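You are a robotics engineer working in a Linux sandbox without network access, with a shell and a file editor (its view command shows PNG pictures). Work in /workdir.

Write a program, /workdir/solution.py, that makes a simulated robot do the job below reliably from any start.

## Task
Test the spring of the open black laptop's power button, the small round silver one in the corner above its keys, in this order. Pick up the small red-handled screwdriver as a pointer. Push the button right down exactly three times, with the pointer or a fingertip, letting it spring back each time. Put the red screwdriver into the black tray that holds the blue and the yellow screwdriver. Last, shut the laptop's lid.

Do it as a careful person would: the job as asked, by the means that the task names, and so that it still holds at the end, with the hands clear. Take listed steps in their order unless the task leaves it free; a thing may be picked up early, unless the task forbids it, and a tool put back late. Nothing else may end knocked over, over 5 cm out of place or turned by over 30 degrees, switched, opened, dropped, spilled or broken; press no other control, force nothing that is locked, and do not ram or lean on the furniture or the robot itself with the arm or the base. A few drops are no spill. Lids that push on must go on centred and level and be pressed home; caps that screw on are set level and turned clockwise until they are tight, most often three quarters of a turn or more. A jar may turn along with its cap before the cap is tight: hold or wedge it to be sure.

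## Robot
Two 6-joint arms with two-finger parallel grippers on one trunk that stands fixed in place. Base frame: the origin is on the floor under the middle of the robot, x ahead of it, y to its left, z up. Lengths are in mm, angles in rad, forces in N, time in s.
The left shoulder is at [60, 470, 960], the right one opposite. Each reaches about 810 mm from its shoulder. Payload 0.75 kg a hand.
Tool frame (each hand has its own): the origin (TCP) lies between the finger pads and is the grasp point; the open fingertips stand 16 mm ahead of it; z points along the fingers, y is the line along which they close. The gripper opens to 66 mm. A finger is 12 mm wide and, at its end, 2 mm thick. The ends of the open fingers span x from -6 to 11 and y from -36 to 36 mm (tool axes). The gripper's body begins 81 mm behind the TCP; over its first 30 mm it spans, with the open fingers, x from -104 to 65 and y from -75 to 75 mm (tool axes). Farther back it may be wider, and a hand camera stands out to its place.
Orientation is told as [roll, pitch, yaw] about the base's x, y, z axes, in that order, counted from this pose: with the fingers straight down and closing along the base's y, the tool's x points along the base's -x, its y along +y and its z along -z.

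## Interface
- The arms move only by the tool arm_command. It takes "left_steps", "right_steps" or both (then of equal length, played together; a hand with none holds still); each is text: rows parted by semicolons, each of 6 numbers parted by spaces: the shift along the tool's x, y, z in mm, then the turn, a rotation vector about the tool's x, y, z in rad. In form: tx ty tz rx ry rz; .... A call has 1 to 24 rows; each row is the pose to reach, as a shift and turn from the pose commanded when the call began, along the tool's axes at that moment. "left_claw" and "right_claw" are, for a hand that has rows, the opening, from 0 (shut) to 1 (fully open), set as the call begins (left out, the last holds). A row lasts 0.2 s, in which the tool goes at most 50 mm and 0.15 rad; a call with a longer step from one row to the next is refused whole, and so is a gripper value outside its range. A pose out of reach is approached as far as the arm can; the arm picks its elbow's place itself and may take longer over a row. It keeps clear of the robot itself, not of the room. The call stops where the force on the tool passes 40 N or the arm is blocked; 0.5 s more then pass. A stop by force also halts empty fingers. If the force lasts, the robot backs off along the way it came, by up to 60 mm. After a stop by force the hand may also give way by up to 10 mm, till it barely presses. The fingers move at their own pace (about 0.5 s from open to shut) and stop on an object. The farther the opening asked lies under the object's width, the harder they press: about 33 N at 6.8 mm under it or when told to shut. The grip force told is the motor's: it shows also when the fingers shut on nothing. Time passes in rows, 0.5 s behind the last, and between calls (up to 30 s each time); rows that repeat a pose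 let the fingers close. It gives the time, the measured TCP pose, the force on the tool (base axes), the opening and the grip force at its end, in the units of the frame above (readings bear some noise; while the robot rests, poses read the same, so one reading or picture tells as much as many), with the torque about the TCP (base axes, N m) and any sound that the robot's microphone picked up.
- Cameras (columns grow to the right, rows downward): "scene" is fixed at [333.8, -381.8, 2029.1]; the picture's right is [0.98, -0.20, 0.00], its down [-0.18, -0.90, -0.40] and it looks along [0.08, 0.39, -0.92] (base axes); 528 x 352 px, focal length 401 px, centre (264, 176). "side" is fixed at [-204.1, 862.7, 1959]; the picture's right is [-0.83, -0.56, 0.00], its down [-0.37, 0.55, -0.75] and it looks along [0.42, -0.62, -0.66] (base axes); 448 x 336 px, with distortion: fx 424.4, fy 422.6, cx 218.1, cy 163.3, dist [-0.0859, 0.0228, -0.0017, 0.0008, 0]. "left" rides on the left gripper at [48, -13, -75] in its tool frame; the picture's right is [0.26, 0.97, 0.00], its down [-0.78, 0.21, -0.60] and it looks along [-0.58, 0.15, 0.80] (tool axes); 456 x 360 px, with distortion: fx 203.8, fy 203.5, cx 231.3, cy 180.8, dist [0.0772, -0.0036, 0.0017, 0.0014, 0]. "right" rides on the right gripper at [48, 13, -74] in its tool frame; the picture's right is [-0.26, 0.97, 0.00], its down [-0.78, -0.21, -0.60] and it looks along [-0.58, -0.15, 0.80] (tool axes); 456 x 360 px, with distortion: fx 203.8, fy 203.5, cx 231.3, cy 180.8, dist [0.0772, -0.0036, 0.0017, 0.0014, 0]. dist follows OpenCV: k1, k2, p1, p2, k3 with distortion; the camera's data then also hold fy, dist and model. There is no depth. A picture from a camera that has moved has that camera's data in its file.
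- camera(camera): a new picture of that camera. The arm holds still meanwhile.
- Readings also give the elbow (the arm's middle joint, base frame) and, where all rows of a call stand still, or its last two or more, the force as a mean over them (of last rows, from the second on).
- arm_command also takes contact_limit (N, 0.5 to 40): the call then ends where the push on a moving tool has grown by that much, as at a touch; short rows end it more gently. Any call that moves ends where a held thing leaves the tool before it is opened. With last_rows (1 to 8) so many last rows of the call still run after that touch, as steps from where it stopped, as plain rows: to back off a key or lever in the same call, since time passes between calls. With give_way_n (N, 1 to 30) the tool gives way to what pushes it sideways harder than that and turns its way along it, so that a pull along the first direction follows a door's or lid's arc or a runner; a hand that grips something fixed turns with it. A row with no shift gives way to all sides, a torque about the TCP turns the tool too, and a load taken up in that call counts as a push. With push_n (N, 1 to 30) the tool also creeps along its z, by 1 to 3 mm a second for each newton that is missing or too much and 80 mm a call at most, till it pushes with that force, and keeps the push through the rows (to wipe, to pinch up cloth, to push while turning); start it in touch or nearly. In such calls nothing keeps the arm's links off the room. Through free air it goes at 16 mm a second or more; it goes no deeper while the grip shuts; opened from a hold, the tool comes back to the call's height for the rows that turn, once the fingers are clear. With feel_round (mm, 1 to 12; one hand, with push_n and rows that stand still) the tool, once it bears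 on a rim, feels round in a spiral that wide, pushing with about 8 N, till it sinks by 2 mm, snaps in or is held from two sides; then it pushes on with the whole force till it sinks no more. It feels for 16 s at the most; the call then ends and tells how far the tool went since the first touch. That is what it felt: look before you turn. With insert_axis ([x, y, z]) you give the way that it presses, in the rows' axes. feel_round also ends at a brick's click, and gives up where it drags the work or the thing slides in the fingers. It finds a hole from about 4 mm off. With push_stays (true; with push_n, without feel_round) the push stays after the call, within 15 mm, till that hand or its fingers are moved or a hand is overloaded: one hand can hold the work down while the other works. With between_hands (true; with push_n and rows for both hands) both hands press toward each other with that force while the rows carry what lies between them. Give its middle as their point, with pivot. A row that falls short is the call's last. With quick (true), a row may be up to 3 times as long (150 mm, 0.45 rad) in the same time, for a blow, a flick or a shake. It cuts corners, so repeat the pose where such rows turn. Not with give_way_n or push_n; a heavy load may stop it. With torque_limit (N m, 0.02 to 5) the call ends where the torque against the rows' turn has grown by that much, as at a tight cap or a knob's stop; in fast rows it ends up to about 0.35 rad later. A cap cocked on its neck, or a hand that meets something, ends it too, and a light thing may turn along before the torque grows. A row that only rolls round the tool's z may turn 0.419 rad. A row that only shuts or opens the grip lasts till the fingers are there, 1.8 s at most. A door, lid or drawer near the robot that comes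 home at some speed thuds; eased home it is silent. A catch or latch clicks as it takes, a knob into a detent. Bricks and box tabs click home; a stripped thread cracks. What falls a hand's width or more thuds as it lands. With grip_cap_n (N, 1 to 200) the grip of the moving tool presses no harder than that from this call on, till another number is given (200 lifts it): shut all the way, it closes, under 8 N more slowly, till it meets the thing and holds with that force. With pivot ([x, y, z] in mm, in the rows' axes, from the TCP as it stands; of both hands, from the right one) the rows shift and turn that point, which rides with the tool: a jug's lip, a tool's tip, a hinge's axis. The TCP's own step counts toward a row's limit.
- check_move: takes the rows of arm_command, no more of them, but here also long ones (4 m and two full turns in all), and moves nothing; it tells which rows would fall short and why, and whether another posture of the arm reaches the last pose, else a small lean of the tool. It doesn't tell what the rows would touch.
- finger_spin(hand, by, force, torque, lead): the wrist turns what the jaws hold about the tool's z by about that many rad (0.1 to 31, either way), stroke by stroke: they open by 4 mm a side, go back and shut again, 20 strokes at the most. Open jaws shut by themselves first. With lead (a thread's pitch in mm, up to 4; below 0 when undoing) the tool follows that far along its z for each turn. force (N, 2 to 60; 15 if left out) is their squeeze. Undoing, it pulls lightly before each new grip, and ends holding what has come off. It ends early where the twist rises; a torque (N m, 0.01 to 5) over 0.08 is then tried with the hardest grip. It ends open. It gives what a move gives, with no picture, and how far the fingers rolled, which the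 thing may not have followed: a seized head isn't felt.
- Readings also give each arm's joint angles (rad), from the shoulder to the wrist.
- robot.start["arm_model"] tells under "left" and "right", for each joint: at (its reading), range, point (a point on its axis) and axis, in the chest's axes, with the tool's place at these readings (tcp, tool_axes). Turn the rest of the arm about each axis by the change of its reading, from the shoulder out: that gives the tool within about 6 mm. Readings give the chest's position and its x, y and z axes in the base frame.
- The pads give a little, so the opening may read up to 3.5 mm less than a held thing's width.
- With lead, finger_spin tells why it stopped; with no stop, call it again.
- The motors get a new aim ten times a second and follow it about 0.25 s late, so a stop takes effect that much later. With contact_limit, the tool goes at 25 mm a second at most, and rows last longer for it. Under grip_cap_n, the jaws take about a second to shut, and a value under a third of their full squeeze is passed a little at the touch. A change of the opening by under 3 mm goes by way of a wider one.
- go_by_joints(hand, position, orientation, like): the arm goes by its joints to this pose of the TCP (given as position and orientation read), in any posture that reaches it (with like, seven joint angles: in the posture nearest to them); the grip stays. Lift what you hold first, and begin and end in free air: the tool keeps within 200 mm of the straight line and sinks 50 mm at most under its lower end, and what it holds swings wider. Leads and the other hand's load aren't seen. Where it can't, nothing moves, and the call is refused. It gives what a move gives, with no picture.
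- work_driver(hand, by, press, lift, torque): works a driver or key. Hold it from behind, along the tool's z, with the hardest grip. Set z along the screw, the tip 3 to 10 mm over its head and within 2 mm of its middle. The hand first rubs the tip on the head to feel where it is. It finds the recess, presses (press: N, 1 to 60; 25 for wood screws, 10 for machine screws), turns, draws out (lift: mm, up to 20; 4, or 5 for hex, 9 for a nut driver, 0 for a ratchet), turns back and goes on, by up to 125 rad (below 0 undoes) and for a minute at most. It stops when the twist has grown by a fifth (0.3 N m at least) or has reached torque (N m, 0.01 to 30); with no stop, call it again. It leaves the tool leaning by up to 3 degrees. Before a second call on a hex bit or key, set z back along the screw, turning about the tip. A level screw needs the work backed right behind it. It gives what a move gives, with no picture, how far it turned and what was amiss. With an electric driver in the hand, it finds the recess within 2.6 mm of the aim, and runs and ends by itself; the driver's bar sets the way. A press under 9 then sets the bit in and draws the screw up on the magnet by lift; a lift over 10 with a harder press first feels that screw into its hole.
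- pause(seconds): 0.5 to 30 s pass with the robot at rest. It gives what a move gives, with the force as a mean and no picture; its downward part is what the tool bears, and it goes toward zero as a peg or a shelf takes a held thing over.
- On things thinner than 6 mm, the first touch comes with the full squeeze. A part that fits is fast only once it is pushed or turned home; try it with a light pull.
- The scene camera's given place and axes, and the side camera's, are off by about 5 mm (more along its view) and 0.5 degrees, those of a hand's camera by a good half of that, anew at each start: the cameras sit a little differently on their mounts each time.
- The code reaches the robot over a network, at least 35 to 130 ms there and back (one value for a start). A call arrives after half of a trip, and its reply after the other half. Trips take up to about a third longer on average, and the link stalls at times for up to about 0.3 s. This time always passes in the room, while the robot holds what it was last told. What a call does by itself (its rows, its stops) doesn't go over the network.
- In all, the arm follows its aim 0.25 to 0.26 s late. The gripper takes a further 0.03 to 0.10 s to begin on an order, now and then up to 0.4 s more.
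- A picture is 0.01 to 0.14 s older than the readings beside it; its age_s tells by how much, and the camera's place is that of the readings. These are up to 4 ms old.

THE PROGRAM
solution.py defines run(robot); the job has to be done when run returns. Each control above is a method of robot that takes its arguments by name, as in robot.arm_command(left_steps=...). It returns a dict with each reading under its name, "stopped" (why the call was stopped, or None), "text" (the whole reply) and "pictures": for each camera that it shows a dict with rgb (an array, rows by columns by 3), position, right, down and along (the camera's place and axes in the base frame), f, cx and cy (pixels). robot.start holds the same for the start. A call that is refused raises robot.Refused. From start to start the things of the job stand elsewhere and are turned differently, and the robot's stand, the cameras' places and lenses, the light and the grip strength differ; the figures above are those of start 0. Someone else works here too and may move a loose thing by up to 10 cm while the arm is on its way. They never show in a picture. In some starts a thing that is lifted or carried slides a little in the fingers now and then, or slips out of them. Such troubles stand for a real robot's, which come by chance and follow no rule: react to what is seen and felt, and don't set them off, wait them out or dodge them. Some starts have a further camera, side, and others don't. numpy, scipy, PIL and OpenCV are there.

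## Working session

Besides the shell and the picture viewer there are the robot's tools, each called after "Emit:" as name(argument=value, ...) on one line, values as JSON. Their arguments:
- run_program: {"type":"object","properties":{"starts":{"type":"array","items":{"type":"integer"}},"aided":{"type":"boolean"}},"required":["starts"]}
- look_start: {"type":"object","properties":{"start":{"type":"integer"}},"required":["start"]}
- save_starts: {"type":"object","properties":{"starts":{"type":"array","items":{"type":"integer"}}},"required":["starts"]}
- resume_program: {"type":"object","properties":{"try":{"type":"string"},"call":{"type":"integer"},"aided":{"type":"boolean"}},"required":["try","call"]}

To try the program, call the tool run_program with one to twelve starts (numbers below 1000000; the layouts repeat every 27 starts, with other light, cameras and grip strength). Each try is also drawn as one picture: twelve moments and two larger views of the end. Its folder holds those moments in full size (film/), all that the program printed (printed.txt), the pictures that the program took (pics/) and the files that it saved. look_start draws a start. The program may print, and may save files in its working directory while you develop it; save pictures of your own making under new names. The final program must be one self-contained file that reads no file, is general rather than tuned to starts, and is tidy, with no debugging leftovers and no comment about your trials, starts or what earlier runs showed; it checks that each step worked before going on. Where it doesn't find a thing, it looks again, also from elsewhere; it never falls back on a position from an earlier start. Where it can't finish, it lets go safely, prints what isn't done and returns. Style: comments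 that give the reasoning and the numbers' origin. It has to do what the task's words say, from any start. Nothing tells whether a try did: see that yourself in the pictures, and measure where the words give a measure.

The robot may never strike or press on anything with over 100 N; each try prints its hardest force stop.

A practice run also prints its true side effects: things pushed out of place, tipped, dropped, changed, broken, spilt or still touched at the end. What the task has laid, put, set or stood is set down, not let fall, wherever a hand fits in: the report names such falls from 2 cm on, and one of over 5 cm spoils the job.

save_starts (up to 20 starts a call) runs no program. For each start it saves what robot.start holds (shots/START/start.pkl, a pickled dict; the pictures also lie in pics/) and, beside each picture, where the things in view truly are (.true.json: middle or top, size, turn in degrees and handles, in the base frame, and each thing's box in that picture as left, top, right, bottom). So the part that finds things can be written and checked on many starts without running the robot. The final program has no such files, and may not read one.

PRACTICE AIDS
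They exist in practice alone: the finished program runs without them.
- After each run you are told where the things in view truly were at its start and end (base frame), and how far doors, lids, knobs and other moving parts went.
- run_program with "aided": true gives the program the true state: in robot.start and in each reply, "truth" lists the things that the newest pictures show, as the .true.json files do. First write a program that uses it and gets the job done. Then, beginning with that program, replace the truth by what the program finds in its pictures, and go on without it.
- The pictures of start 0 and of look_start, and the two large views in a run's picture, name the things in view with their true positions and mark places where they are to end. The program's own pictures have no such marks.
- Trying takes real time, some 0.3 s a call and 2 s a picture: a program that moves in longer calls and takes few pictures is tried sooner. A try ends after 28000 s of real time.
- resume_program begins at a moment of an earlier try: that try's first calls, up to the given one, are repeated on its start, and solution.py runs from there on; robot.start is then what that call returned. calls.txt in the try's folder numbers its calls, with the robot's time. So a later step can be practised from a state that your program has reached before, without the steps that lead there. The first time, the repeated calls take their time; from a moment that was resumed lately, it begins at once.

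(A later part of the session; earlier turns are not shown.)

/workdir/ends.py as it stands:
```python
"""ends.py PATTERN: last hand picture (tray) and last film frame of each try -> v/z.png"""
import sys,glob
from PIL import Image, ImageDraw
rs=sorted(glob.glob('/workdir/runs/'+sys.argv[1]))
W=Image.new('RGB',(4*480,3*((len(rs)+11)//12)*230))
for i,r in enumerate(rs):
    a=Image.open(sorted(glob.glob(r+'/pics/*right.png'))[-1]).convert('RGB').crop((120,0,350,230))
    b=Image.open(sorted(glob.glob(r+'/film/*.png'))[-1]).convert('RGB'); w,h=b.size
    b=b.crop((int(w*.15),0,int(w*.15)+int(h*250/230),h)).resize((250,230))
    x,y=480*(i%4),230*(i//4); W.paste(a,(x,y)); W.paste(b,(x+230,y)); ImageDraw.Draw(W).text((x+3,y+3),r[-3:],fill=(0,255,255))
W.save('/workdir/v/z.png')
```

Emit:
run_program(starts=[525,526,527,528,529,530,531,532,533,534,535,536])

```text
start 525: the program ran to its end; ended at 376 s after 124 calls; force stops 0; side effects: none; picture: runs/050_start525/film.png
truly, at the start (base frame, mm): precision screwdriver middle [591.0, -378.0, 887.0], turned 16.0 degrees; screwdriver tray top [419.0, -282.0, 884.0], turned -51.0 degrees; laptop lid middle [433.0, 100.0, 1017.0], turned to 85.3 degrees (shut 0.0, open 120.0); scrubbing brush middle [397.0, 600.0, 922.0], turned 0.0 degrees; edge connector strip middle [398.0, 291.0, 881.0], turned -114.0 degrees; screwdriver tray middle [419.0, -282.0, 900.0], turned -55.0 degrees; precision screwdriver middle [441.0, -313.0, 891.0], turned -55.0 degrees; memory board middle [489.0, 341.0, 881.0], turned 2.0 degrees; precision screwdriver middle [411.0, -271.0, 891.0], turned -55.0 degrees; vice jaw middle [310.0, 790.0, 950.0], slid to 0.0 (shut 0.0, open 80.0); coax socket middle [538.0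, 320.0, 885.0], turned -76.0 degrees; coax socket middle [560.0, 338.0, 885.0], turned -38.0 degrees; vice screw bar middle [235.0, 790.0, 926.0], turned to 0.0 degrees (shut 0.0, open -200.0); plastic offcut middle [467.0, -190.0, 922.0], turned -106.0 degrees; board fragment middle [600.0, -500.0, 884.0], turned -90.0 degrees; coax socket middle [568.0, 319.0, 885.0], turned -22.0 degrees
truly, at the end (base frame, mm): precision screwdriver middle [424.0, -291.0, 891.0], turned 124.0 degrees; screwdriver tray top [418.0, -280.0, 884.0], turned -51.0 degrees; laptop lid middle [331.0, 92.0, 912.0], turned to -0.0 degrees (shut 0.0, open 120.0); scrubbing brush middle [397.0, 600.0, 922.0], turned 0.0 degrees; edge connector strip middle [398.0, 291.0, 881.0], turned -114.0 degrees; screwdriver tray middle [418.0, -280.0, 900.0], turned -55.0 degrees; precision screwdriver middle [439.0, -311.0, 891.0], turned -55.0 degrees; memory board middle [489.0, 341.0, 881.0], turned 2.0 degrees; precision screwdriver middle [409.0, -268.0, 891.0], turned -55.0 degrees; coax socket middle [538.0, 320.0, 885.0], turned -76.0 degrees; vice jaw middle [310.0, 790.0, 950.0], slid to 0.0 (shut 0.0, open 80.0); coax socket middle [560.0, 338.0, 885.0], turned -38.0 degrees; board fragment middle [600.0, -500.0, 884.0], turned -90.0 degrees; plastic offcut middle [465.0, -186.0, 922.0], turned -106.0 degrees; coax socket middle [568.0, 319.0, 885.0], turned -22.0 degrees; coax socket middle [589.0, 360.0, 885.0], turned -140.0 degrees
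truly, parts that move: laptop lid turns from 0 (shut) to 120 (open) degrees: 85.3 at the start, -0 to 85.3 on the way, -0 at the end; vice jaw slides from 0 (shut) to 80 (open) mm: 0 at the start, 0 to 0 on the way, 0 at the end; vice screw bar turns from 0 (shut) to -200 (open) degrees: 0 at the start, 0 to 0 on the way, 0 at the end; disk eraser switch turns from -22 (shut) to 22 (open) degrees: -22 at the start, -22 to -22 on the way, -22 at the end; laptop power button slides from 0 (shut) to 1 (open) mm: -0 at the start, -0 to 1.1 on the way, -0 at the end
Setback: the red screwdriver has slipped out of the fingers
All done.

start 526: the program ran to its end; ended at 326 s after 99 calls; force stops 0; side effects: none; picture: runs/050_start526/film.png
truly, at the start (base frame, mm): precision screwdriver middle [558.0, -468.0, 887.0], turned 37.0 degrees; screwdriver tray top [452.0, -270.0, 884.0], turned 117.0 degrees; laptop lid middle [483.0, 50.0, 1017.0], turned to 85.3 degrees (shut 0.0, open 120.0); plastic offcut middle [387.0, -350.0, 922.0], turned 62.0 degrees; scrubbing brush middle [447.0, 550.0, 922.0], turned 0.0 degrees; vice jaw middle [360.0, 740.0, 950.0], slid to 0.0 (shut 0.0, open 80.0); precision screwdriver middle [458.0, -283.0, 891.0], turned 114.0 degrees; vice screw bar middle [285.0, 740.0, 926.0], turned to 0.0 degrees (shut 0.0, open -200.0); screwdriver tray middle [452.0, -270.0, 900.0], turned 113.0 degrees; precision screwdriver middle [437.0, -235.0, 891.0], turned 114.0 degrees; edge connector strip middle [448.0, 241.0, 881.0], turned -114.0 degrees; spray bottle trigger middle [595.0, 748.0, 1105.0], turned to -0.0 degrees (shut 0.0, open 20.0); memory board middle [539.0, 291.0, 881.0], turned 2.0 degrees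; coax socket middle [588.0, 270.0, 885.0], turned -76.0 degrees; antenna lead middle [392.0, -137.0, 870.0]
truly, at the end (base frame, mm): precision screwdriver middle [445.0, -261.0, 891.0], turned 112.0 degrees; screwdriver tray top [453.0, -272.0, 884.0], turned 117.0 degrees; laptop lid middle [382.0, 41.0, 912.0], turned to -0.0 degrees (shut 0.0, open 120.0); plastic offcut middle [388.0, -352.0, 922.0], turned 62.0 degrees; scrubbing brush middle [447.0, 550.0, 922.0], turned 0.0 degrees; precision screwdriver middle [463.0, -294.0, 891.0], turned -66.0 degrees; vice jaw middle [360.0, 740.0, 950.0], slid to 0.0 (shut 0.0, open 80.0); vice screw bar middle [285.0, 740.0, 926.0], turned to 0.0 degrees (shut 0.0, open -200.0); precision screwdriver middle [438.0, -238.0, 891.0], turned 114.0 degrees; screwdriver tray middle [453.0, -272.0, 900.0], turned 114.0 degrees; edge connector strip middle [448.0, 241.0, 881.0], turned -114.0 degrees; memory board middle [539.0, 291.0, 881.0], turned 2.0 degrees; coax socket middle [588.0, 270.0, 885.0], turned -76.0 degrees; coax socket middle [610.0, 288.0, 885.0], turned -38.0 degrees; antenna lead middle [392.0, -137.0, 870.0]; antenna lead middle [412.0, -143.0, 868.0]
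truly, parts that move: laptop lid turns from 0 (shut) to 120 (open) degrees: 85.3 at the start, -0 to 85.3 on the way, -0 at the end; vice jaw slides from 0 (shut) to 80 (open) mm: 0 at the start, 0 to 0 on the way, 0 at the end; vice screw bar turns from 0 (shut) to -200 (open) degrees: 0 at the start, 0 to 0 on the way, 0 at the end; spray bottle trigger turns from 0 (shut) to 20 (open) degrees: -0 at the start, -0 to -0 on the way, -0 at the end; disk eraser switch turns from -22 (shut) to 22 (open) degrees: -22 at the start, -22 to -22 on the way, -22 at the end; laptop power button slides from 0 (shut) to 1 (open) mm: -0 at the start, -0 to 1.1 on the way, -0 at the end
All done.

start 527: the program ran to its end; ended at 337 s after 104 calls; force stops 0; side effects: none; picture: runs/050_start527/film.png
truly, at the start (base frame, mm): precision screwdriver middle [511.0, -308.0, 887.0], turned 29.0 degrees; screwdriver tray top [509.0, -101.0, 884.0], turned 103.0 degrees; laptop lid middle [533.0, 200.0, 1017.0], turned to 85.3 degrees (shut 0.0, open 120.0); edge connector strip middle [498.0, 391.0, 881.0], turned -114.0 degrees; scrubbing brush middle [497.0, 700.0, 922.0], turned 0.0 degrees; memory board middle [589.0, 441.0, 881.0], turned 2.0 degrees; laptop middle [434.0, 193.0, 894.0], turned -86.0 degrees; plastic offcut middle [427.0, -164.0, 922.0], turned 48.0 degrees; coax socket middle [638.0, 420.0, 885.0], turned -76.0 degrees
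truly, at the end (base frame, mm): precision screwdriver middle [507.0, -92.0, 891.0], turned 99.0 degrees; screwdriver tray top [509.0, -101.0, 884.0], turned 103.0 degrees; laptop lid middle [432.0, 191.0, 912.0], turned to -0.0 degrees (shut 0.0, open 120.0); edge connector strip middle [498.0, 391.0, 881.0], turned -114.0 degrees; scrubbing brush middle [497.0, 700.0, 922.0], turned 0.0 degrees; memory board middle [589.0, 441.0, 881.0], turned 2.0 degrees; laptop middle [434.0, 191.0, 894.0], turned -87.0 degrees; plastic offcut middle [427.0, -164.0, 922.0], turned 48.0 degrees; coax socket middle [638.0, 420.0, 885.0], turned -76.0 degrees; coax socket middle [653.0, 399.0, 885.0], turned -76.0 degrees; coax socket middle [660.0, 438.0, 885.0], turned -38.0 degrees; coax socket middle [668.0, 419.0, 885.0], turned -22.0 degrees; coax socket middle [689.0, 460.0, 885.0], turned -140.0 degrees
truly, parts that move: laptop lid turns from 0 (shut) to 120 (open) degrees: 85.3 at the start, -0 to 85.3 on the way, -0 at the end; laptop power button slides from 0 (shut) to 1 (open) mm: -0 at the start, -0 to 1.1 on the way, -0 at the end
All done.

start 528: the program ran to its end; ended at 321 s after 102 calls; force stops 0; side effects: none; picture: runs/050_start528/film.png
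truly, at the start (base frame, mm): precision screwdriver middle [515.0, -396.0, 887.0], turned -98.0 degrees; screwdriver tray top [422.0, -285.0, 884.0], turned -78.0 degrees; laptop lid middle [433.0, 50.0, 1017.0], turned to 85.3 degrees (shut 0.0, open 120.0); scrubbing brush middle [397.0, 550.0, 922.0], turned 0.0 degrees; vice jaw middle [310.0, 740.0, 950.0], slid to 0.0 (shut 0.0, open 80.0); precision screwdriver middle [428.0, -323.0, 891.0], turned -81.0 degrees; screwdriver tray middle [422.0, -285.0, 900.0], turned -81.0 degrees; vice screw bar middle [235.0, 740.0, 926.0], turned to 0.0 degrees (shut 0.0, open -200.0); precision screwdriver middle [420.0, -271.0, 891.0], turned -81.0 degrees; edge connector strip middle [398.0, 241.0, 881.0], turned -114.0 degrees; plastic offcut middle [505.0, -224.0, 922.0], turned -133.0 degrees; board fragment middle [600.0, -550.0, 884.0], turned -90.0 degrees; coax socket middle [589.0, 310.0, 885.0], turned -140.0 degrees; board fragment middle [567.0, -243.0, 896.0], turned 131.0 degrees; plastic offcut middle [603.0, 305.0, 891.0], turned -76.0 degrees; antenna lead middle [363.0, -142.0, 868.0]
truly, at the end (base frame, mm): precision screwdriver middle [422.0, -294.0, 891.0], turned -82.0 degrees; screwdriver tray top [422.0, -287.0, 884.0], turned -78.0 degrees; laptop lid middle [332.0, 42.0, 912.0], turned to -0.0 degrees (shut 0.0, open 120.0); scrubbing brush middle [397.0, 550.0, 922.0], turned 0.0 degrees; precision screwdriver middle [429.0, -333.0, 891.0], turned -81.0 degrees; screwdriver tray middle [422.0, -287.0, 900.0], turned -81.0 degrees; vice jaw middle [310.0, 740.0, 950.0], slid to 0.0 (shut 0.0, open 80.0); precision screwdriver middle [419.0, -265.0, 891.0], turned -81.0 degrees; edge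 connector strip middle [398.0, 241.0, 881.0], turned -114.0 degrees; vice screw bar middle [235.0, 740.0, 926.0], turned to 0.0 degrees (shut 0.0, open -200.0); plastic offcut middle [506.0, -226.0, 922.0], turned -133.0 degrees; board fragment middle [600.0, -550.0, 884.0], turned -90.0 degrees; coax socket middle [589.0, 310.0, 885.0], turned -140.0 degrees; board fragment middle [567.0, -243.0, 896.0], turned 131.0 degrees; plastic offcut middle [603.0, 305.0, 891.0], turned -76.0 degrees; antenna lead middle [362.0, -143.0, 868.0]
truly, parts that move: laptop lid turns from 0 (shut) to 120 (open) degrees: 85.3 at the start, -0 to 85.3 on the way, -0 at the end; vice jaw slides from 0 (shut) to 80 (open) mm: 0 at the start, 0 to 0 on the way, 0 at the end; vice screw bar turns from 0 (shut) to -200 (open) degrees: 0 at the start, 0 to 0 on the way, 0 at the end; laptop power button slides from 0 (shut) to 1 (open) mm: -0 at the start, -0 to 1.1 on the way, -0 at the end
All done.

start 529: the program ran to its end; ended at 303 s after 98 calls; force stops 0; side effects: none; picture: runs/050_start529/film.png
truly, at the start (base frame, mm): precision screwdriver middle [504.0, -468.0, 887.0], turned -176.0 degrees; screwdriver tray top [482.0, -241.0, 884.0], turned -90.0 degrees; laptop lid middle [483.0, 50.0, 1017.0], turned to 85.3 degrees (shut 0.0, open 120.0); scrubbing brush middle [447.0, 550.0, 922.0], turned 0.0 degrees; vice jaw middle [360.0, 740.0, 950.0], slid to 0.0 (shut 0.0, open 80.0); vice screw bar middle [285.0, 740.0, 926.0], turned to 0.0 degrees (shut 0.0, open -200.0); precision screwdriver middle [480.0, -279.0, 891.0], turned -93.0 degrees; screwdriver tray middle [482.0, -241.0, 900.0], turned -93.0 degrees; memory board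 middle [539.0, 291.0, 881.0], turned 2.0 degrees; precision screwdriver middle [483.0, -227.0, 891.0], turned -93.0 degrees; antenna lead middle [392.0, -137.0, 870.0]; antenna lead middle [413.0, -142.0, 868.0]
truly, at the end (base frame, mm): precision screwdriver middle [479.0, -253.0, 891.0], turned -91.0 degrees; screwdriver tray top [482.0, -242.0, 884.0], turned -90.0 degrees; laptop lid middle [382.0, 42.0, 912.0], turned to -0.0 degrees (shut 0.0, open 120.0); scrubbing brush middle [447.0, 550.0, 922.0], turned 0.0 degrees; vice jaw middle [360.0, 740.0, 950.0], slid to 0.0 (shut 0.0, open 80.0); vice screw bar middle [285.0, 740.0, 926.0], turned to 0.0 degrees (shut 0.0, open -200.0); precision screwdriver middle [479.0, -282.0, 891.0], turned -94.0 degrees; screwdriver tray middle [482.0, -242.0, 900.0], turned -94.0 degrees; memory board middle [539.0, 291.0, 881.0], turned 2.0 degrees; precision screwdriver middle [483.0, -230.0, 891.0], turned -93.0 degrees; antenna lead middle [392.0, -137.0, 870.0]; antenna lead middle [412.0, -143.0, 868.0]; plastic offcut middle [577.0, -200.0, 922.0], turned -145.0 degrees; board fragment middle [650.0, -550.0, 884.0], turned -90.0 degrees; coax socket middle [639.0, 310.0, 885.0], turned -140.0 degrees; board fragment middle [617.0, -243.0, 896.0], turned 131.0 degrees
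truly, parts that move: laptop lid turns from 0 (shut) to 120 (open) degrees: 85.3 at the start, -0 to 85.3 on the way, -0 at the end; vice jaw slides from 0 (shut) to 80 (open) mm: 0 at the start, 0 to 0 on the way, 0 at the end; vice screw bar turns from 0 (shut) to -200 (open) degrees: 0 at the start, 0 to 0 on the way, 0 at the end; disk eraser switch turns from -22 (shut) to 22 (open) degrees: -22 at the start, -22 to -22 on the way, -22 at the end; erase button slides from 0 (shut) to 3 (open) mm: -0 at the start, -0 to -0 on the way, -0 at the end; laptop power button slides from 0 (shut) to 1 (open) mm: -0 at the start, -0 to 1.1 on the way, -0 at the end
All done.

start 530: the program ran to its end; ended at 325 s after 100 calls; force stops 0; side effects: none; picture: runs/050_start530/film.png
truly, at the start (base frame, mm): precision screwdriver middle [467.0, -442.0, 887.0], turned 8.0 degrees; screwdriver tray top [441.0, -272.0, 884.0], turned 103.0 degrees; laptop lid middle [483.0, 50.0, 1017.0], turned to 85.3 degrees (shut 0.0, open 120.0); plastic offcut middle [359.0, -335.0, 922.0], turned 49.0 degrees; scrubbing brush middle [447.0, 550.0, 922.0], turned 0.0 degrees; precision screwdriver middle [443.0, -286.0, 891.0], turned 100.0 degrees; vice jaw middle [360.0, 740.0, 950.0], slid to 0.0 (shut 0.0, open 80.0); vice screw bar middle [285.0, 740.0, 926.0], turned to 0.0 degrees (shut 0.0, open -200.0); screwdriver tray middle [441.0, -272.0, 900.0], turned 100.0 degrees; precision screwdriver middle [434.0, -235.0, 891.0], turned 100.0 degrees; memory board middle [539.0, 291.0, 881.0], turned 2.0 degrees; spray bottle trigger middle [595.0, 748.0, 1105.0], turned to -0.0 degrees (shut 0.0, open 20.0)
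truly, at the end (base frame, mm): precision screwdriver middle [436.0, -265.0, 891.0], turned -79.0 degrees; screwdriver tray top [441.0, -272.0, 884.0], turned 104.0 degrees; laptop lid middle [382.0, 42.0, 912.0], turned to -0.0 degrees (shut 0.0, open 120.0); plastic offcut middle [359.0, -335.0, 922.0], turned 49.0 degrees; scrubbing brush middle [447.0, 550.0, 922.0], turned 0.0 degrees; precision screwdriver middle [443.0, -286.0, 891.0], turned 100.0 degrees; vice jaw middle [360.0, 740.0, 950.0], slid to 0.0 (shut 0.0, open 80.0); screwdriver tray middle [441.0, -272.0, 900.0], turned 100.0 degrees; vice screw bar middle [285.0, 740.0, 926.0], turned to 0.0 degrees (shut 0.0, open -200.0); precision screwdriver middle [434.0, -235.0, 891.0], turned 100.0 degrees; memory board middle [539.0, 291.0, 881.0], turned 2.0 degrees; spray bottle trigger middle [595.0, 748.0, 1105.0], turned to -0.0 degrees (shut 0.0, open 20.0); antenna lead middle [392.0, -137.0, 870.0]; antenna lead middle [412.0, -142.0, 868.0]; board fragment middle [650.0, -550.0, 884.0], turned -90.0 degrees; coax socket middle [639.0, 310.0, 885.0], turned -140.0 degrees
truly, parts that move: laptop lid turns from 0 (shut) to 120 (open) degrees: 85.3 at the start, -0 to 85.3 on the way, -0 at the end; vice jaw slides from 0 (shut) to 80 (open) mm: 0 at the start, 0 to 0 on the way, 0 at the end; vice screw bar turns from 0 (shut) to -200 (open) degrees: 0 at the start, 0 to 0 on the way, 0 at the end; spray bottle trigger turns from 0 (shut) to 20 (open) degrees: -0 at the start, -0 to -0 on the way, -0 at the end; laptop power button slides from 0 (shut) to 1 (open) mm: -0 at the start, -0 to 1.1 on the way, -0 at the end
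All done.

start 531: the program ran to its end; ended at 340 s after 103 calls; force stops 0; side effects: none; picture: runs/050_start531/film.png
truly, at the start (base frame, mm): precision screwdriver middle [578.0, -395.0, 887.0], turned -35.0 degrees; screwdriver tray top [428.0, -251.0, 884.0], turned 94.0 degrees; laptop lid middle [433.0, 50.0, 1017.0], turned to 85.3 degrees (shut 0.0, open 120.0); scrubbing brush middle [397.0, 550.0, 922.0], turned 0.0 degrees; plastic offcut middle [336.0, -299.0, 922.0], turned 39.0 degrees; vice jaw middle [310.0, 740.0, 950.0], slid to 0.0 (shut 0.0, open 80.0); precision screwdriver middle [428.0, -265.0, 891.0], turned 91.0 degrees; vice screw bar middle [235.0, 740.0, 926.0], turned to 0.0 degrees (shut 0.0, open -200.0); screwdriver tray middle [428.0, -251.0, 900.0], turned 90.0 degrees; memory board middle [489.0, 291.0, 881.0], turned 2.0 degrees; precision screwdriver middle [428.0, -213.0, 891.0], turned 91.0 degrees; board fragment middle [600.0, -550.0, 884.0], turned -90.0 degrees; coax socket middle [589.0, 310.0, 885.0], turned -140.0 degrees; board fragment middle [567.0, -243.0, 896.0], turned 131.0 degrees; plastic offcut middle [603.0, 305.0, 891.0], turned -76.0 degrees; antenna lead middle [363.0, -142.0, 868.0]
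truly, at the end (base frame, mm): precision screwdriver middle [425.0, -238.0, 891.0], turned -89.0 degrees; screwdriver tray top [428.0, -251.0, 884.0], turned 94.0 degrees; laptop lid middle [332.0, 41.0, 912.0], turned to -0.0 degrees (shut 0.0, open 120.0); scrubbing brush middle [397.0, 550.0, 922.0], turned 0.0 degrees; plastic offcut middle [336.0, -299.0, 922.0], turned 39.0 degrees; vice jaw middle [310.0, 740.0, 950.0], slid to 0.0 (shut 0.0, open 80.0); precision screwdriver middle [428.0, -265.0, 891.0], turned 91.0 degrees; vice screw bar middle [235.0, 740.0, 926.0], turned to 0.0 degrees (shut 0.0, open -200.0); screwdriver tray middle [428.0, -251.0, 900.0], turned 91.0 degrees; memory board middle [489.0, 291.0, 881.0], turned 2.0 degrees; precision screwdriver middle [428.0, -213.0, 891.0], turned 91.0 degrees; board fragment middle [600.0, -550.0, 884.0], turned -90.0 degrees; coax socket middle [589.0, 310.0, 885.0], turned -140.0 degrees; plastic offcut middle [603.0, 305.0, 891.0], turned -76.0 degrees; board fragment middle [567.0, -243.0, 896.0], turned 131.0 degrees; shielded socket middle [633.0, 352.0, 888.0], turned 93.0 degrees
truly, parts that move: laptop lid turns from 0 (shut) to 120 (open) degrees: 85.3 at the start, -0 to 85.3 on the way, -0 at the end; vice jaw slides from 0 (shut) to 80 (open) mm: 0 at the start, 0 to 0 on the way, 0 at the end; vice screw bar turns from 0 (shut) to -200 (open) degrees: 0 at the start, 0 to 0 on the way, 0 at the end; laptop power button slides from 0 (shut) to 1 (open) mm: -0 at the start, -0 to 1.1 on the way, -0 at the end; spray bottle trigger turns from 0 (shut) to 20 (open) degrees: -0 at the start, -0 to -0 on the way, -0 at the end
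All done.

start 532: the program ran to its end; ended at 311 s after 96 calls; force stops 0; side effects: none; picture: runs/050_start532/film.png
truly, at the start (base frame, mm): precision screwdriver middle [386.0, -486.0, 887.0], turned -103.0 degrees; laptop power button middle [429.0, -123.0, 906.0], slid to -0.0 (shut 0.0, open 1.0); screwdriver tray top [432.0, -291.0, 884.0], turned -90.0 degrees; laptop lid middle [433.0, -1.0, 1017.0], turned to 85.3 degrees (shut 0.0, open 120.0); scrubbing brush middle [397.0, 500.0, 922.0], turned 0.0 degrees; vice jaw middle [310.0, 690.0, 950.0], slid to 0.0 (shut 0.0, open 80.0); vice screw bar middle [235.0, 690.0, 926.0], turned to 0.0 degrees (shut 0.0, open -200.0); screwdriver tray middle [432.0, -291.0, 900.0], turned -93.0 degrees; precision screwdriver middle [430.0, -329.0, 891.0], turned -93.0 degrees; precision screwdriver middle [433.0, -277.0, 891.0], turned -93.0 degrees; plastic offcut middle [527.0, -249.0, 922.0], turned -145.0 degrees; antenna lead middle [342.0, -187.0, 870.0]; antenna lead middle [363.0, -193.0, 868.0]; edge connector strip middle [398.0, 191.0, 881.0], turned -114.0 degrees; memory board middle [489.0, 241.0, 881.0], turned 2.0 degrees; spray bottle middle [545.0, 735.0, 1015.0], turned 90.0 degrees
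truly, at the end (base frame, mm): precision screwdriver middle [427.0, -299.0, 891.0], turned -93.0 degrees; screwdriver tray top [431.0, -294.0, 884.0], turned -90.0 degrees; laptop lid middle [331.0, -8.0, 912.0], turned to -0.0 degrees (shut 0.0, open 120.0); scrubbing brush middle [397.0, 500.0, 922.0], turned 0.0 degrees; vice jaw middle [310.0, 690.0, 950.0], slid to 0.0 (shut 0.0, open 80.0); precision screwdriver middle [429.0, -332.0, 891.0], turned -94.0 degrees; vice screw bar middle [235.0, 690.0, 926.0], turned to 0.0 degrees (shut 0.0, open -200.0); screwdriver tray middle [431.0, -294.0, 900.0], turned -94.0 degrees; precision screwdriver middle [432.0, -276.0, 891.0], turned -90.0 degrees; plastic offcut middle [526.0, -253.0, 922.0], turned -145.0 degrees; antenna lead middle [362.0, -193.0, 868.0]; antenna lead middle [342.0, -187.0, 870.0]; edge connector strip middle [398.0, 191.0, 881.0], turned -114.0 degrees; memory board middle [489.0, 241.0, 881.0], turned 2.0 degrees; board fragment middle [567.0, -293.0, 896.0], turned 131.0 degrees; spray bottle middle [545.0, 735.0, 1015.0], turned 90.0 degrees
truly, parts that move: laptop power button slides from 0 (shut) to 1 (open) mm: -0 at the start, -0 to 1.1 on the way, -0 at the end; laptop lid turns from 0 (shut) to 120 (open) degrees: 85.3 at the start, -0 to 85.3 on the way, -0 at the end; vice jaw slides from 0 (shut) to 80 (open) mm: 0 at the start, 0 to 0 on the way, 0 at the end; vice screw bar turns from 0 (shut) to -200 (open) degrees: 0 at the start, 0 to 0 on the way, 0 at the end
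All done.

start 533: the program ran to its end; ended at 303 s after 94 calls; force stops 0; side effects: none; picture: runs/050_start533/film.png
truly, at the start (base frame, mm): precision screwdriver middle [546.0, -345.0, 887.0], turned -113.0 degrees; screwdriver tray top [520.0, -213.0, 884.0], turned -71.0 degrees; laptop lid middle [533.0, 100.0, 1017.0], turned to 85.3 degrees (shut 0.0, open 120.0); scrubbing brush middle [497.0, 600.0, 922.0], turned 0.0 degrees; vice screw bar middle [335.0, 790.0, 926.0], turned to 0.0 degrees (shut 0.0, open -200.0); vice jaw middle [410.0, 790.0, 950.0], slid to 0.0 (shut 0.0, open 80.0); memory board middle [589.0, 341.0, 881.0], turned 2.0 degrees; screwdriver tray middle [520.0, -213.0, 900.0], turned -75.0 degrees; precision screwdriver middle [530.0, -250.0, 891.0], turned -74.0 degrees
truly, at the end (base frame, mm): precision screwdriver middle [525.0, -225.0, 891.0], turned 105.0 degrees; screwdriver tray top [520.0, -213.0, 884.0], turned -71.0 degrees; laptop lid middle [432.0, 92.0, 912.0], turned to -0.0 degrees (shut 0.0, open 120.0); scrubbing brush middle [497.0, 600.0, 922.0], turned 0.0 degrees; vice screw bar middle [335.0, 790.0, 926.0], turned to 0.0 degrees (shut 0.0, open -200.0); vice jaw middle [410.0, 790.0, 950.0], slid to 0.0 (shut 0.0, open 80.0); memory board middle [589.0, 341.0, 881.0], turned 2.0 degrees; screwdriver tray middle [520.0, -213.0, 900.0], turned -75.0 degrees; precision screwdriver middle [530.0, -250.0, 891.0], turned -75.0 degrees; precision screwdriver middle [516.0, -199.0, 891.0], turned -75.0 degrees; coax socket middle [638.0, 320.0, 885.0], turned -76.0 degrees; coax socket middle [660.0, 338.0, 885.0], turned -38.0 degrees
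truly, parts that move: laptop lid turns from 0 (shut) to 120 (open) degrees: 85.3 at the start, -0 to 85.3 on the way, -0 at the end; vice screw bar turns from 0 (shut) to -200 (open) degrees: 0 at the start, 0 to 0 on the way, 0 at the end; vice jaw slides from 0 (shut) to 80 (open) mm: 0 at the start, 0 to 0 on the way, 0 at the end; laptop power button slides from 0 (shut) to 1 (open) mm: -0 at the start, -0 to 1.1 on the way, -0 at the end
All done.

start 534: the program ran to its end; ended at 320 s after 101 calls; force stops 0; side effects: none; picture: runs/050_start534/film.png
truly, at the start (base frame, mm): precision screwdriver middle [624.0, -381.0, 887.0], turned 97.0 degrees; screwdriver tray top [482.0, -260.0, 884.0], turned -103.0 degrees; laptop lid middle [533.0, 50.0, 1017.0], turned to 85.3 degrees (shut 0.0, open 120.0); scrubbing brush middle [497.0, 550.0, 922.0], turned 0.0 degrees; vice screw bar middle [335.0, 740.0, 926.0], turned to 0.0 degrees (shut 0.0, open -200.0); vice jaw middle [410.0, 740.0, 950.0], slid to 0.0 (shut 0.0, open 80.0); precision screwdriver middle [471.0, -296.0, 891.0], turned -106.0 degrees; screwdriver tray middle [482.0, -260.0, 900.0], turned -106.0 degrees; precision screwdriver middle [486.0, -247.0, 891.0], turned -106.0 degrees; plastic offcut middle [584.0, -240.0, 922.0], turned -158.0 degrees; memory board middle [589.0, 291.0, 881.0], turned 2.0 degrees; spray bottle trigger middle [645.0, 748.0, 1105.0], turned to -0.0 degrees (shut 0.0, open 20.0)
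truly, at the end (base frame, mm): precision screwdriver middle [475.0, -273.0, 891.0], turned -106.0 degrees; screwdriver tray top [482.0, -260.0, 884.0], turned -103.0 degrees; laptop lid middle [432.0, 41.0, 912.0], turned to -0.0 degrees (shut 0.0, open 120.0); scrubbing brush middle [497.0, 550.0, 922.0], turned 0.0 degrees; vice screw bar middle [335.0, 740.0, 926.0], turned to 0.0 degrees (shut 0.0, open -200.0); vice jaw middle [410.0, 740.0, 950.0], slid to 0.0 (shut 0.0, open 80.0); precision screwdriver middle [471.0, -296.0, 891.0], turned -106.0 degrees; screwdriver tray middle [482.0, -260.0, 900.0], turned -106.0 degrees; precision screwdriver middle [486.0, -246.0, 891.0], turned -106.0 degrees; memory board middle [589.0, 291.0, 881.0], turned 2.0 degrees; plastic offcut middle [584.0, -240.0, 922.0], turned -158.0 degrees; spray bottle trigger middle [645.0, 748.0, 1105.0], turned to -0.0 degrees (shut 0.0, open 20.0); coax socket middle [638.0, 270.0, 885.0], turned -76.0 degrees
truly, parts that move: laptop lid turns from 0 (shut) to 120 (open) degrees: 85.3 at the start, -0 to 85.3 on the way, -0 at the end; vice screw bar turns from 0 (shut) to -200 (open) degrees: 0 at the start, 0 to 0 on the way, 0 at the end; vice jaw slides from 0 (shut) to 80 (open) mm: 0 at the start, 0 to 0 on the way, 0 at the end; spray bottle trigger turns from 0 (shut) to 20 (open) degrees: -0 at the start, -0 to -0 on the way, -0 at the end; laptop power button slides from 0 (shut) to 1 (open) mm: -0 at the start, -0 to 1.1 on the way, -0 at the end
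All done.

start 535: the program ran to its end; ended at 327 s after 108 calls; force stops 0; side effects: none; picture: runs/050_start535/film.png
truly, at the start (base frame, mm): precision screwdriver middle [539.0, -488.0, 887.0], turned -31.0 degrees; screwdriver tray top [376.0, -261.0, 884.0], turned -79.0 degrees; laptop lid middle [433.0, 50.0, 1017.0], turned to 85.3 degrees (shut 0.0, open 120.0); scrubbing brush middle [397.0, 550.0, 922.0], turned 0.0 degrees; precision screwdriver middle [381.0, -299.0, 891.0], turned -82.0 degrees; vice jaw middle [310.0, 740.0, 950.0], slid to 0.0 (shut 0.0, open 80.0); screwdriver tray middle [376.0, -261.0, 900.0], turned -82.0 degrees; vice screw bar middle [235.0, 740.0, 926.0], turned to 0.0 degrees (shut 0.0, open -200.0); precision screwdriver middle [374.0, -247.0, 891.0], turned -82.0 degrees; edge connector strip middle [398.0, 241.0, 881.0], turned -114.0 degrees; memory board middle [489.0, 291.0, 881.0], turned 2.0 degrees; plastic offcut middle [461.0, -202.0, 922.0], turned -134.0 degrees; coax socket middle [538.0, 270.0, 885.0], turned -76.0 degrees; board fragment middle [600.0, -550.0, 884.0], turned -90.0 degrees; coax socket middle [568.0, 269.0, 885.0], turned -22.0 degrees; coax socket middle [553.0, 249.0, 885.0], turned -76.0 degrees
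truly, at the end (base frame, mm): precision screwdriver middle [364.0, -278.0, 891.0], turned 99.0 degrees; screwdriver tray top [373.0, -261.0, 884.0], turned -79.0 degrees; laptop lid middle [332.0, 41.0, 912.0], turned to -0.0 degrees (shut 0.0, open 120.0); scrubbing brush middle [397.0, 550.0, 922.0], turned 0.0 degrees; precision screwdriver middle [377.0, -289.0, 891.0], turned -142.0 degrees; screwdriver tray middle [373.0, -261.0, 900.0], turned -82.0 degrees; vice jaw middle [310.0, 740.0, 950.0], slid to 0.0 (shut 0.0, open 80.0); precision screwdriver middle [369.0, -234.0, 891.0], turned 99.0 degrees; vice screw bar middle [235.0, 740.0, 926.0], turned to 0.0 degrees (shut 0.0, open -200.0); edge connector strip middle [398.0, 241.0, 881.0], turned -114.0 degrees; memory board middle [489.0, 291.0, 881.0], turned 2.0 degrees; plastic offcut middle [457.0, -202.0, 922.0], turned -134.0 degrees; board fragment middle [600.0, -550.0, 884.0], turned -90.0 degrees; coax socket middle [538.0, 270.0, 885.0], turned -76.0 degrees; board fragment middle [567.0, -243.0, 896.0], turned 131.0 degrees; coax socket middle [568.0, 269.0, 885.0], turned -22.0 degrees
truly, parts that move: laptop lid turns from 0 (shut) to 120 (open) degrees: 85.3 at the start, -0 to 85.3 on the way, -0 at the end; vice jaw slides from 0 (shut) to 80 (open) mm: 0 at the start, 0 to 0 on the way, 0 at the end; vice screw bar turns from 0 (shut) to -200 (open) degrees: 0 at the start, 0 to 0 on the way, 0 at the end; disk eraser switch turns from -22 (shut) to 22 (open) degrees: -22 at the start, -22 to -22 on the way, -22 at the end; laptop power button slides from 0 (shut) to 1 (open) mm: -0 at the start, -0 to 1.1 on the way, -0 at the end
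All done.

start 536: the program ran to its end; ended at 304 s after 97 calls; force stops 0; side effects: none; picture: runs/050_start536/film.png
truly, at the start (base frame, mm): precision screwdriver middle [495.0, -365.0, 887.0], turned 173.0 degrees; screwdriver tray top [437.0, -187.0, 884.0], turned 92.0 degrees; laptop lid middle [483.0, 100.0, 1017.0], turned to 85.3 degrees (shut 0.0, open 120.0); scrubbing brush middle [447.0, 600.0, 922.0], turned 0.0 degrees; plastic offcut middle [344.0, -233.0, 922.0], turned 37.0 degrees; edge connector strip middle [448.0, 291.0, 881.0], turned -114.0 degrees; vice jaw middle [360.0, 790.0, 950.0], slid to 0.0 (shut 0.0, open 80.0); memory board middle [539.0, 341.0, 881.0], turned 2.0 degrees; precision screwdriver middle [437.0, -201.0, 891.0], turned 89.0 degrees; vice screw bar middle [285.0, 790.0, 926.0], turned to 0.0 degrees (shut 0.0, open -200.0); screwdriver tray middle [437.0, -187.0, 900.0], turned 89.0 degrees; coax socket middle [588.0, 320.0, 885.0], turned -76.0 degrees; precision screwdriver middle [438.0, -149.0, 891.0], turned 89.0 degrees; coax socket middle [610.0, 338.0, 885.0], turned -38.0 degrees; coax socket middle [603.0, 299.0, 885.0], turned -76.0 degrees; coax socket middle [618.0, 319.0, 885.0], turned -22.0 degrees
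truly, at the end (base frame, mm): precision screwdriver middle [434.0, -174.0, 891.0], turned -90.0 degrees; screwdriver tray top [437.0, -189.0, 884.0], turned 92.0 degrees; laptop lid middle [382.0, 92.0, 912.0], turned to -0.0 degrees (shut 0.0, open 120.0); scrubbing brush middle [447.0, 600.0, 922.0], turned 0.0 degrees; plastic offcut middle [343.0, -233.0, 922.0], turned 37.0 degrees; memory board middle [539.0, 341.0, 881.0], turned 2.0 degrees; precision screwdriver middle [436.0, -202.0, 891.0], turned 89.0 degrees; vice jaw middle [360.0, 790.0, 950.0], slid to 0.0 (shut 0.0, open 80.0); vice screw bar middle [285.0, 790.0, 926.0], turned to 0.0 degrees (shut 0.0, open -200.0); screwdriver tray middle [437.0, -189.0, 900.0], turned 88.0 degrees; coax socket middle [588.0, 320.0, 885.0], turned -76.0 degrees; precision screwdriver middle [438.0, -152.0, 891.0], turned 89.0 degrees; coax socket middle [610.0, 338.0, 885.0], turned -38.0 degrees; coax socket middle [603.0, 299.0, 885.0], turned -76.0 degrees; coax socket middle [618.0, 319.0, 885.0], turned -22.0 degrees; coax socket middle [639.0, 360.0, 885.0], turned -140.0 degrees
truly, parts that move: laptop lid turns from 0 (shut) to 120 (open) degrees: 85.3 at the start, -0 to 85.3 on the way, -0 at the end; vice jaw slides from 0 (shut) to 80 (open) mm: 0 at the start, 0 to 0 on the way, 0 at the end; vice screw bar turns from 0 (shut) to -200 (open) degrees: 0 at the start, 0 to 0 on the way, 0 at the end; laptop power button slides from 0 (shut) to 1 (open) mm: -0 at the start, -0 to 1.1 on the way, -0 at the end; disk eraser switch turns from -22 (shut) to 22 (open) degrees: -22 at the start, -22 to -22 on the way, -22 at the end
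All done.
```

```bash
cd /workdir && cmp solution.py /tmp/final_050.py && echo same && wc -l solution.py && awk 'length>100' solution.py; grep -E "note\(|keep\(|#dev|pickle|truth" solution.py; python ends.py '050*'; ls
```

```text
same
1655 solution.py
__pycache__
build.sh
dev
ed.py
ends.py
geo.py
ident.py
lv.py
mkresume.py
mont.py
pics
runs
seq.py
shots
sm.sh
solution.py
src
start0
summ.py
t1.py
t10.py
t11.py
t12.py
t13.py
t14.py
t15.py
t16.py
t17.py
t18.py
t19.py
t2.py
t20.py
t21.py
t22.py
t23.py
t24.py
t25.py
t26.py
t27.py
t28.py
t29.py
t3.py
t30.py
t31.py
t32.py
t33.py
t34.py
t35.py
t36.py
t37.py
t38.py
t39.py
t4.py
t40.py
t41.py
t42.py
t43.py
t44.py
t45.py
t46.py
t47.py
t48.py
t49.py
t5.py
t50.py
t51.py
t52.py
t53.py
t6.py
t60.py
t61.py
t62.py
t63.py
t64.py
t65.py
t66.py
t67.py
t68.py
t69.py
t7.py
t70.py
t8.py
t9.py
tr.py
truth.py
v
vl.py
```

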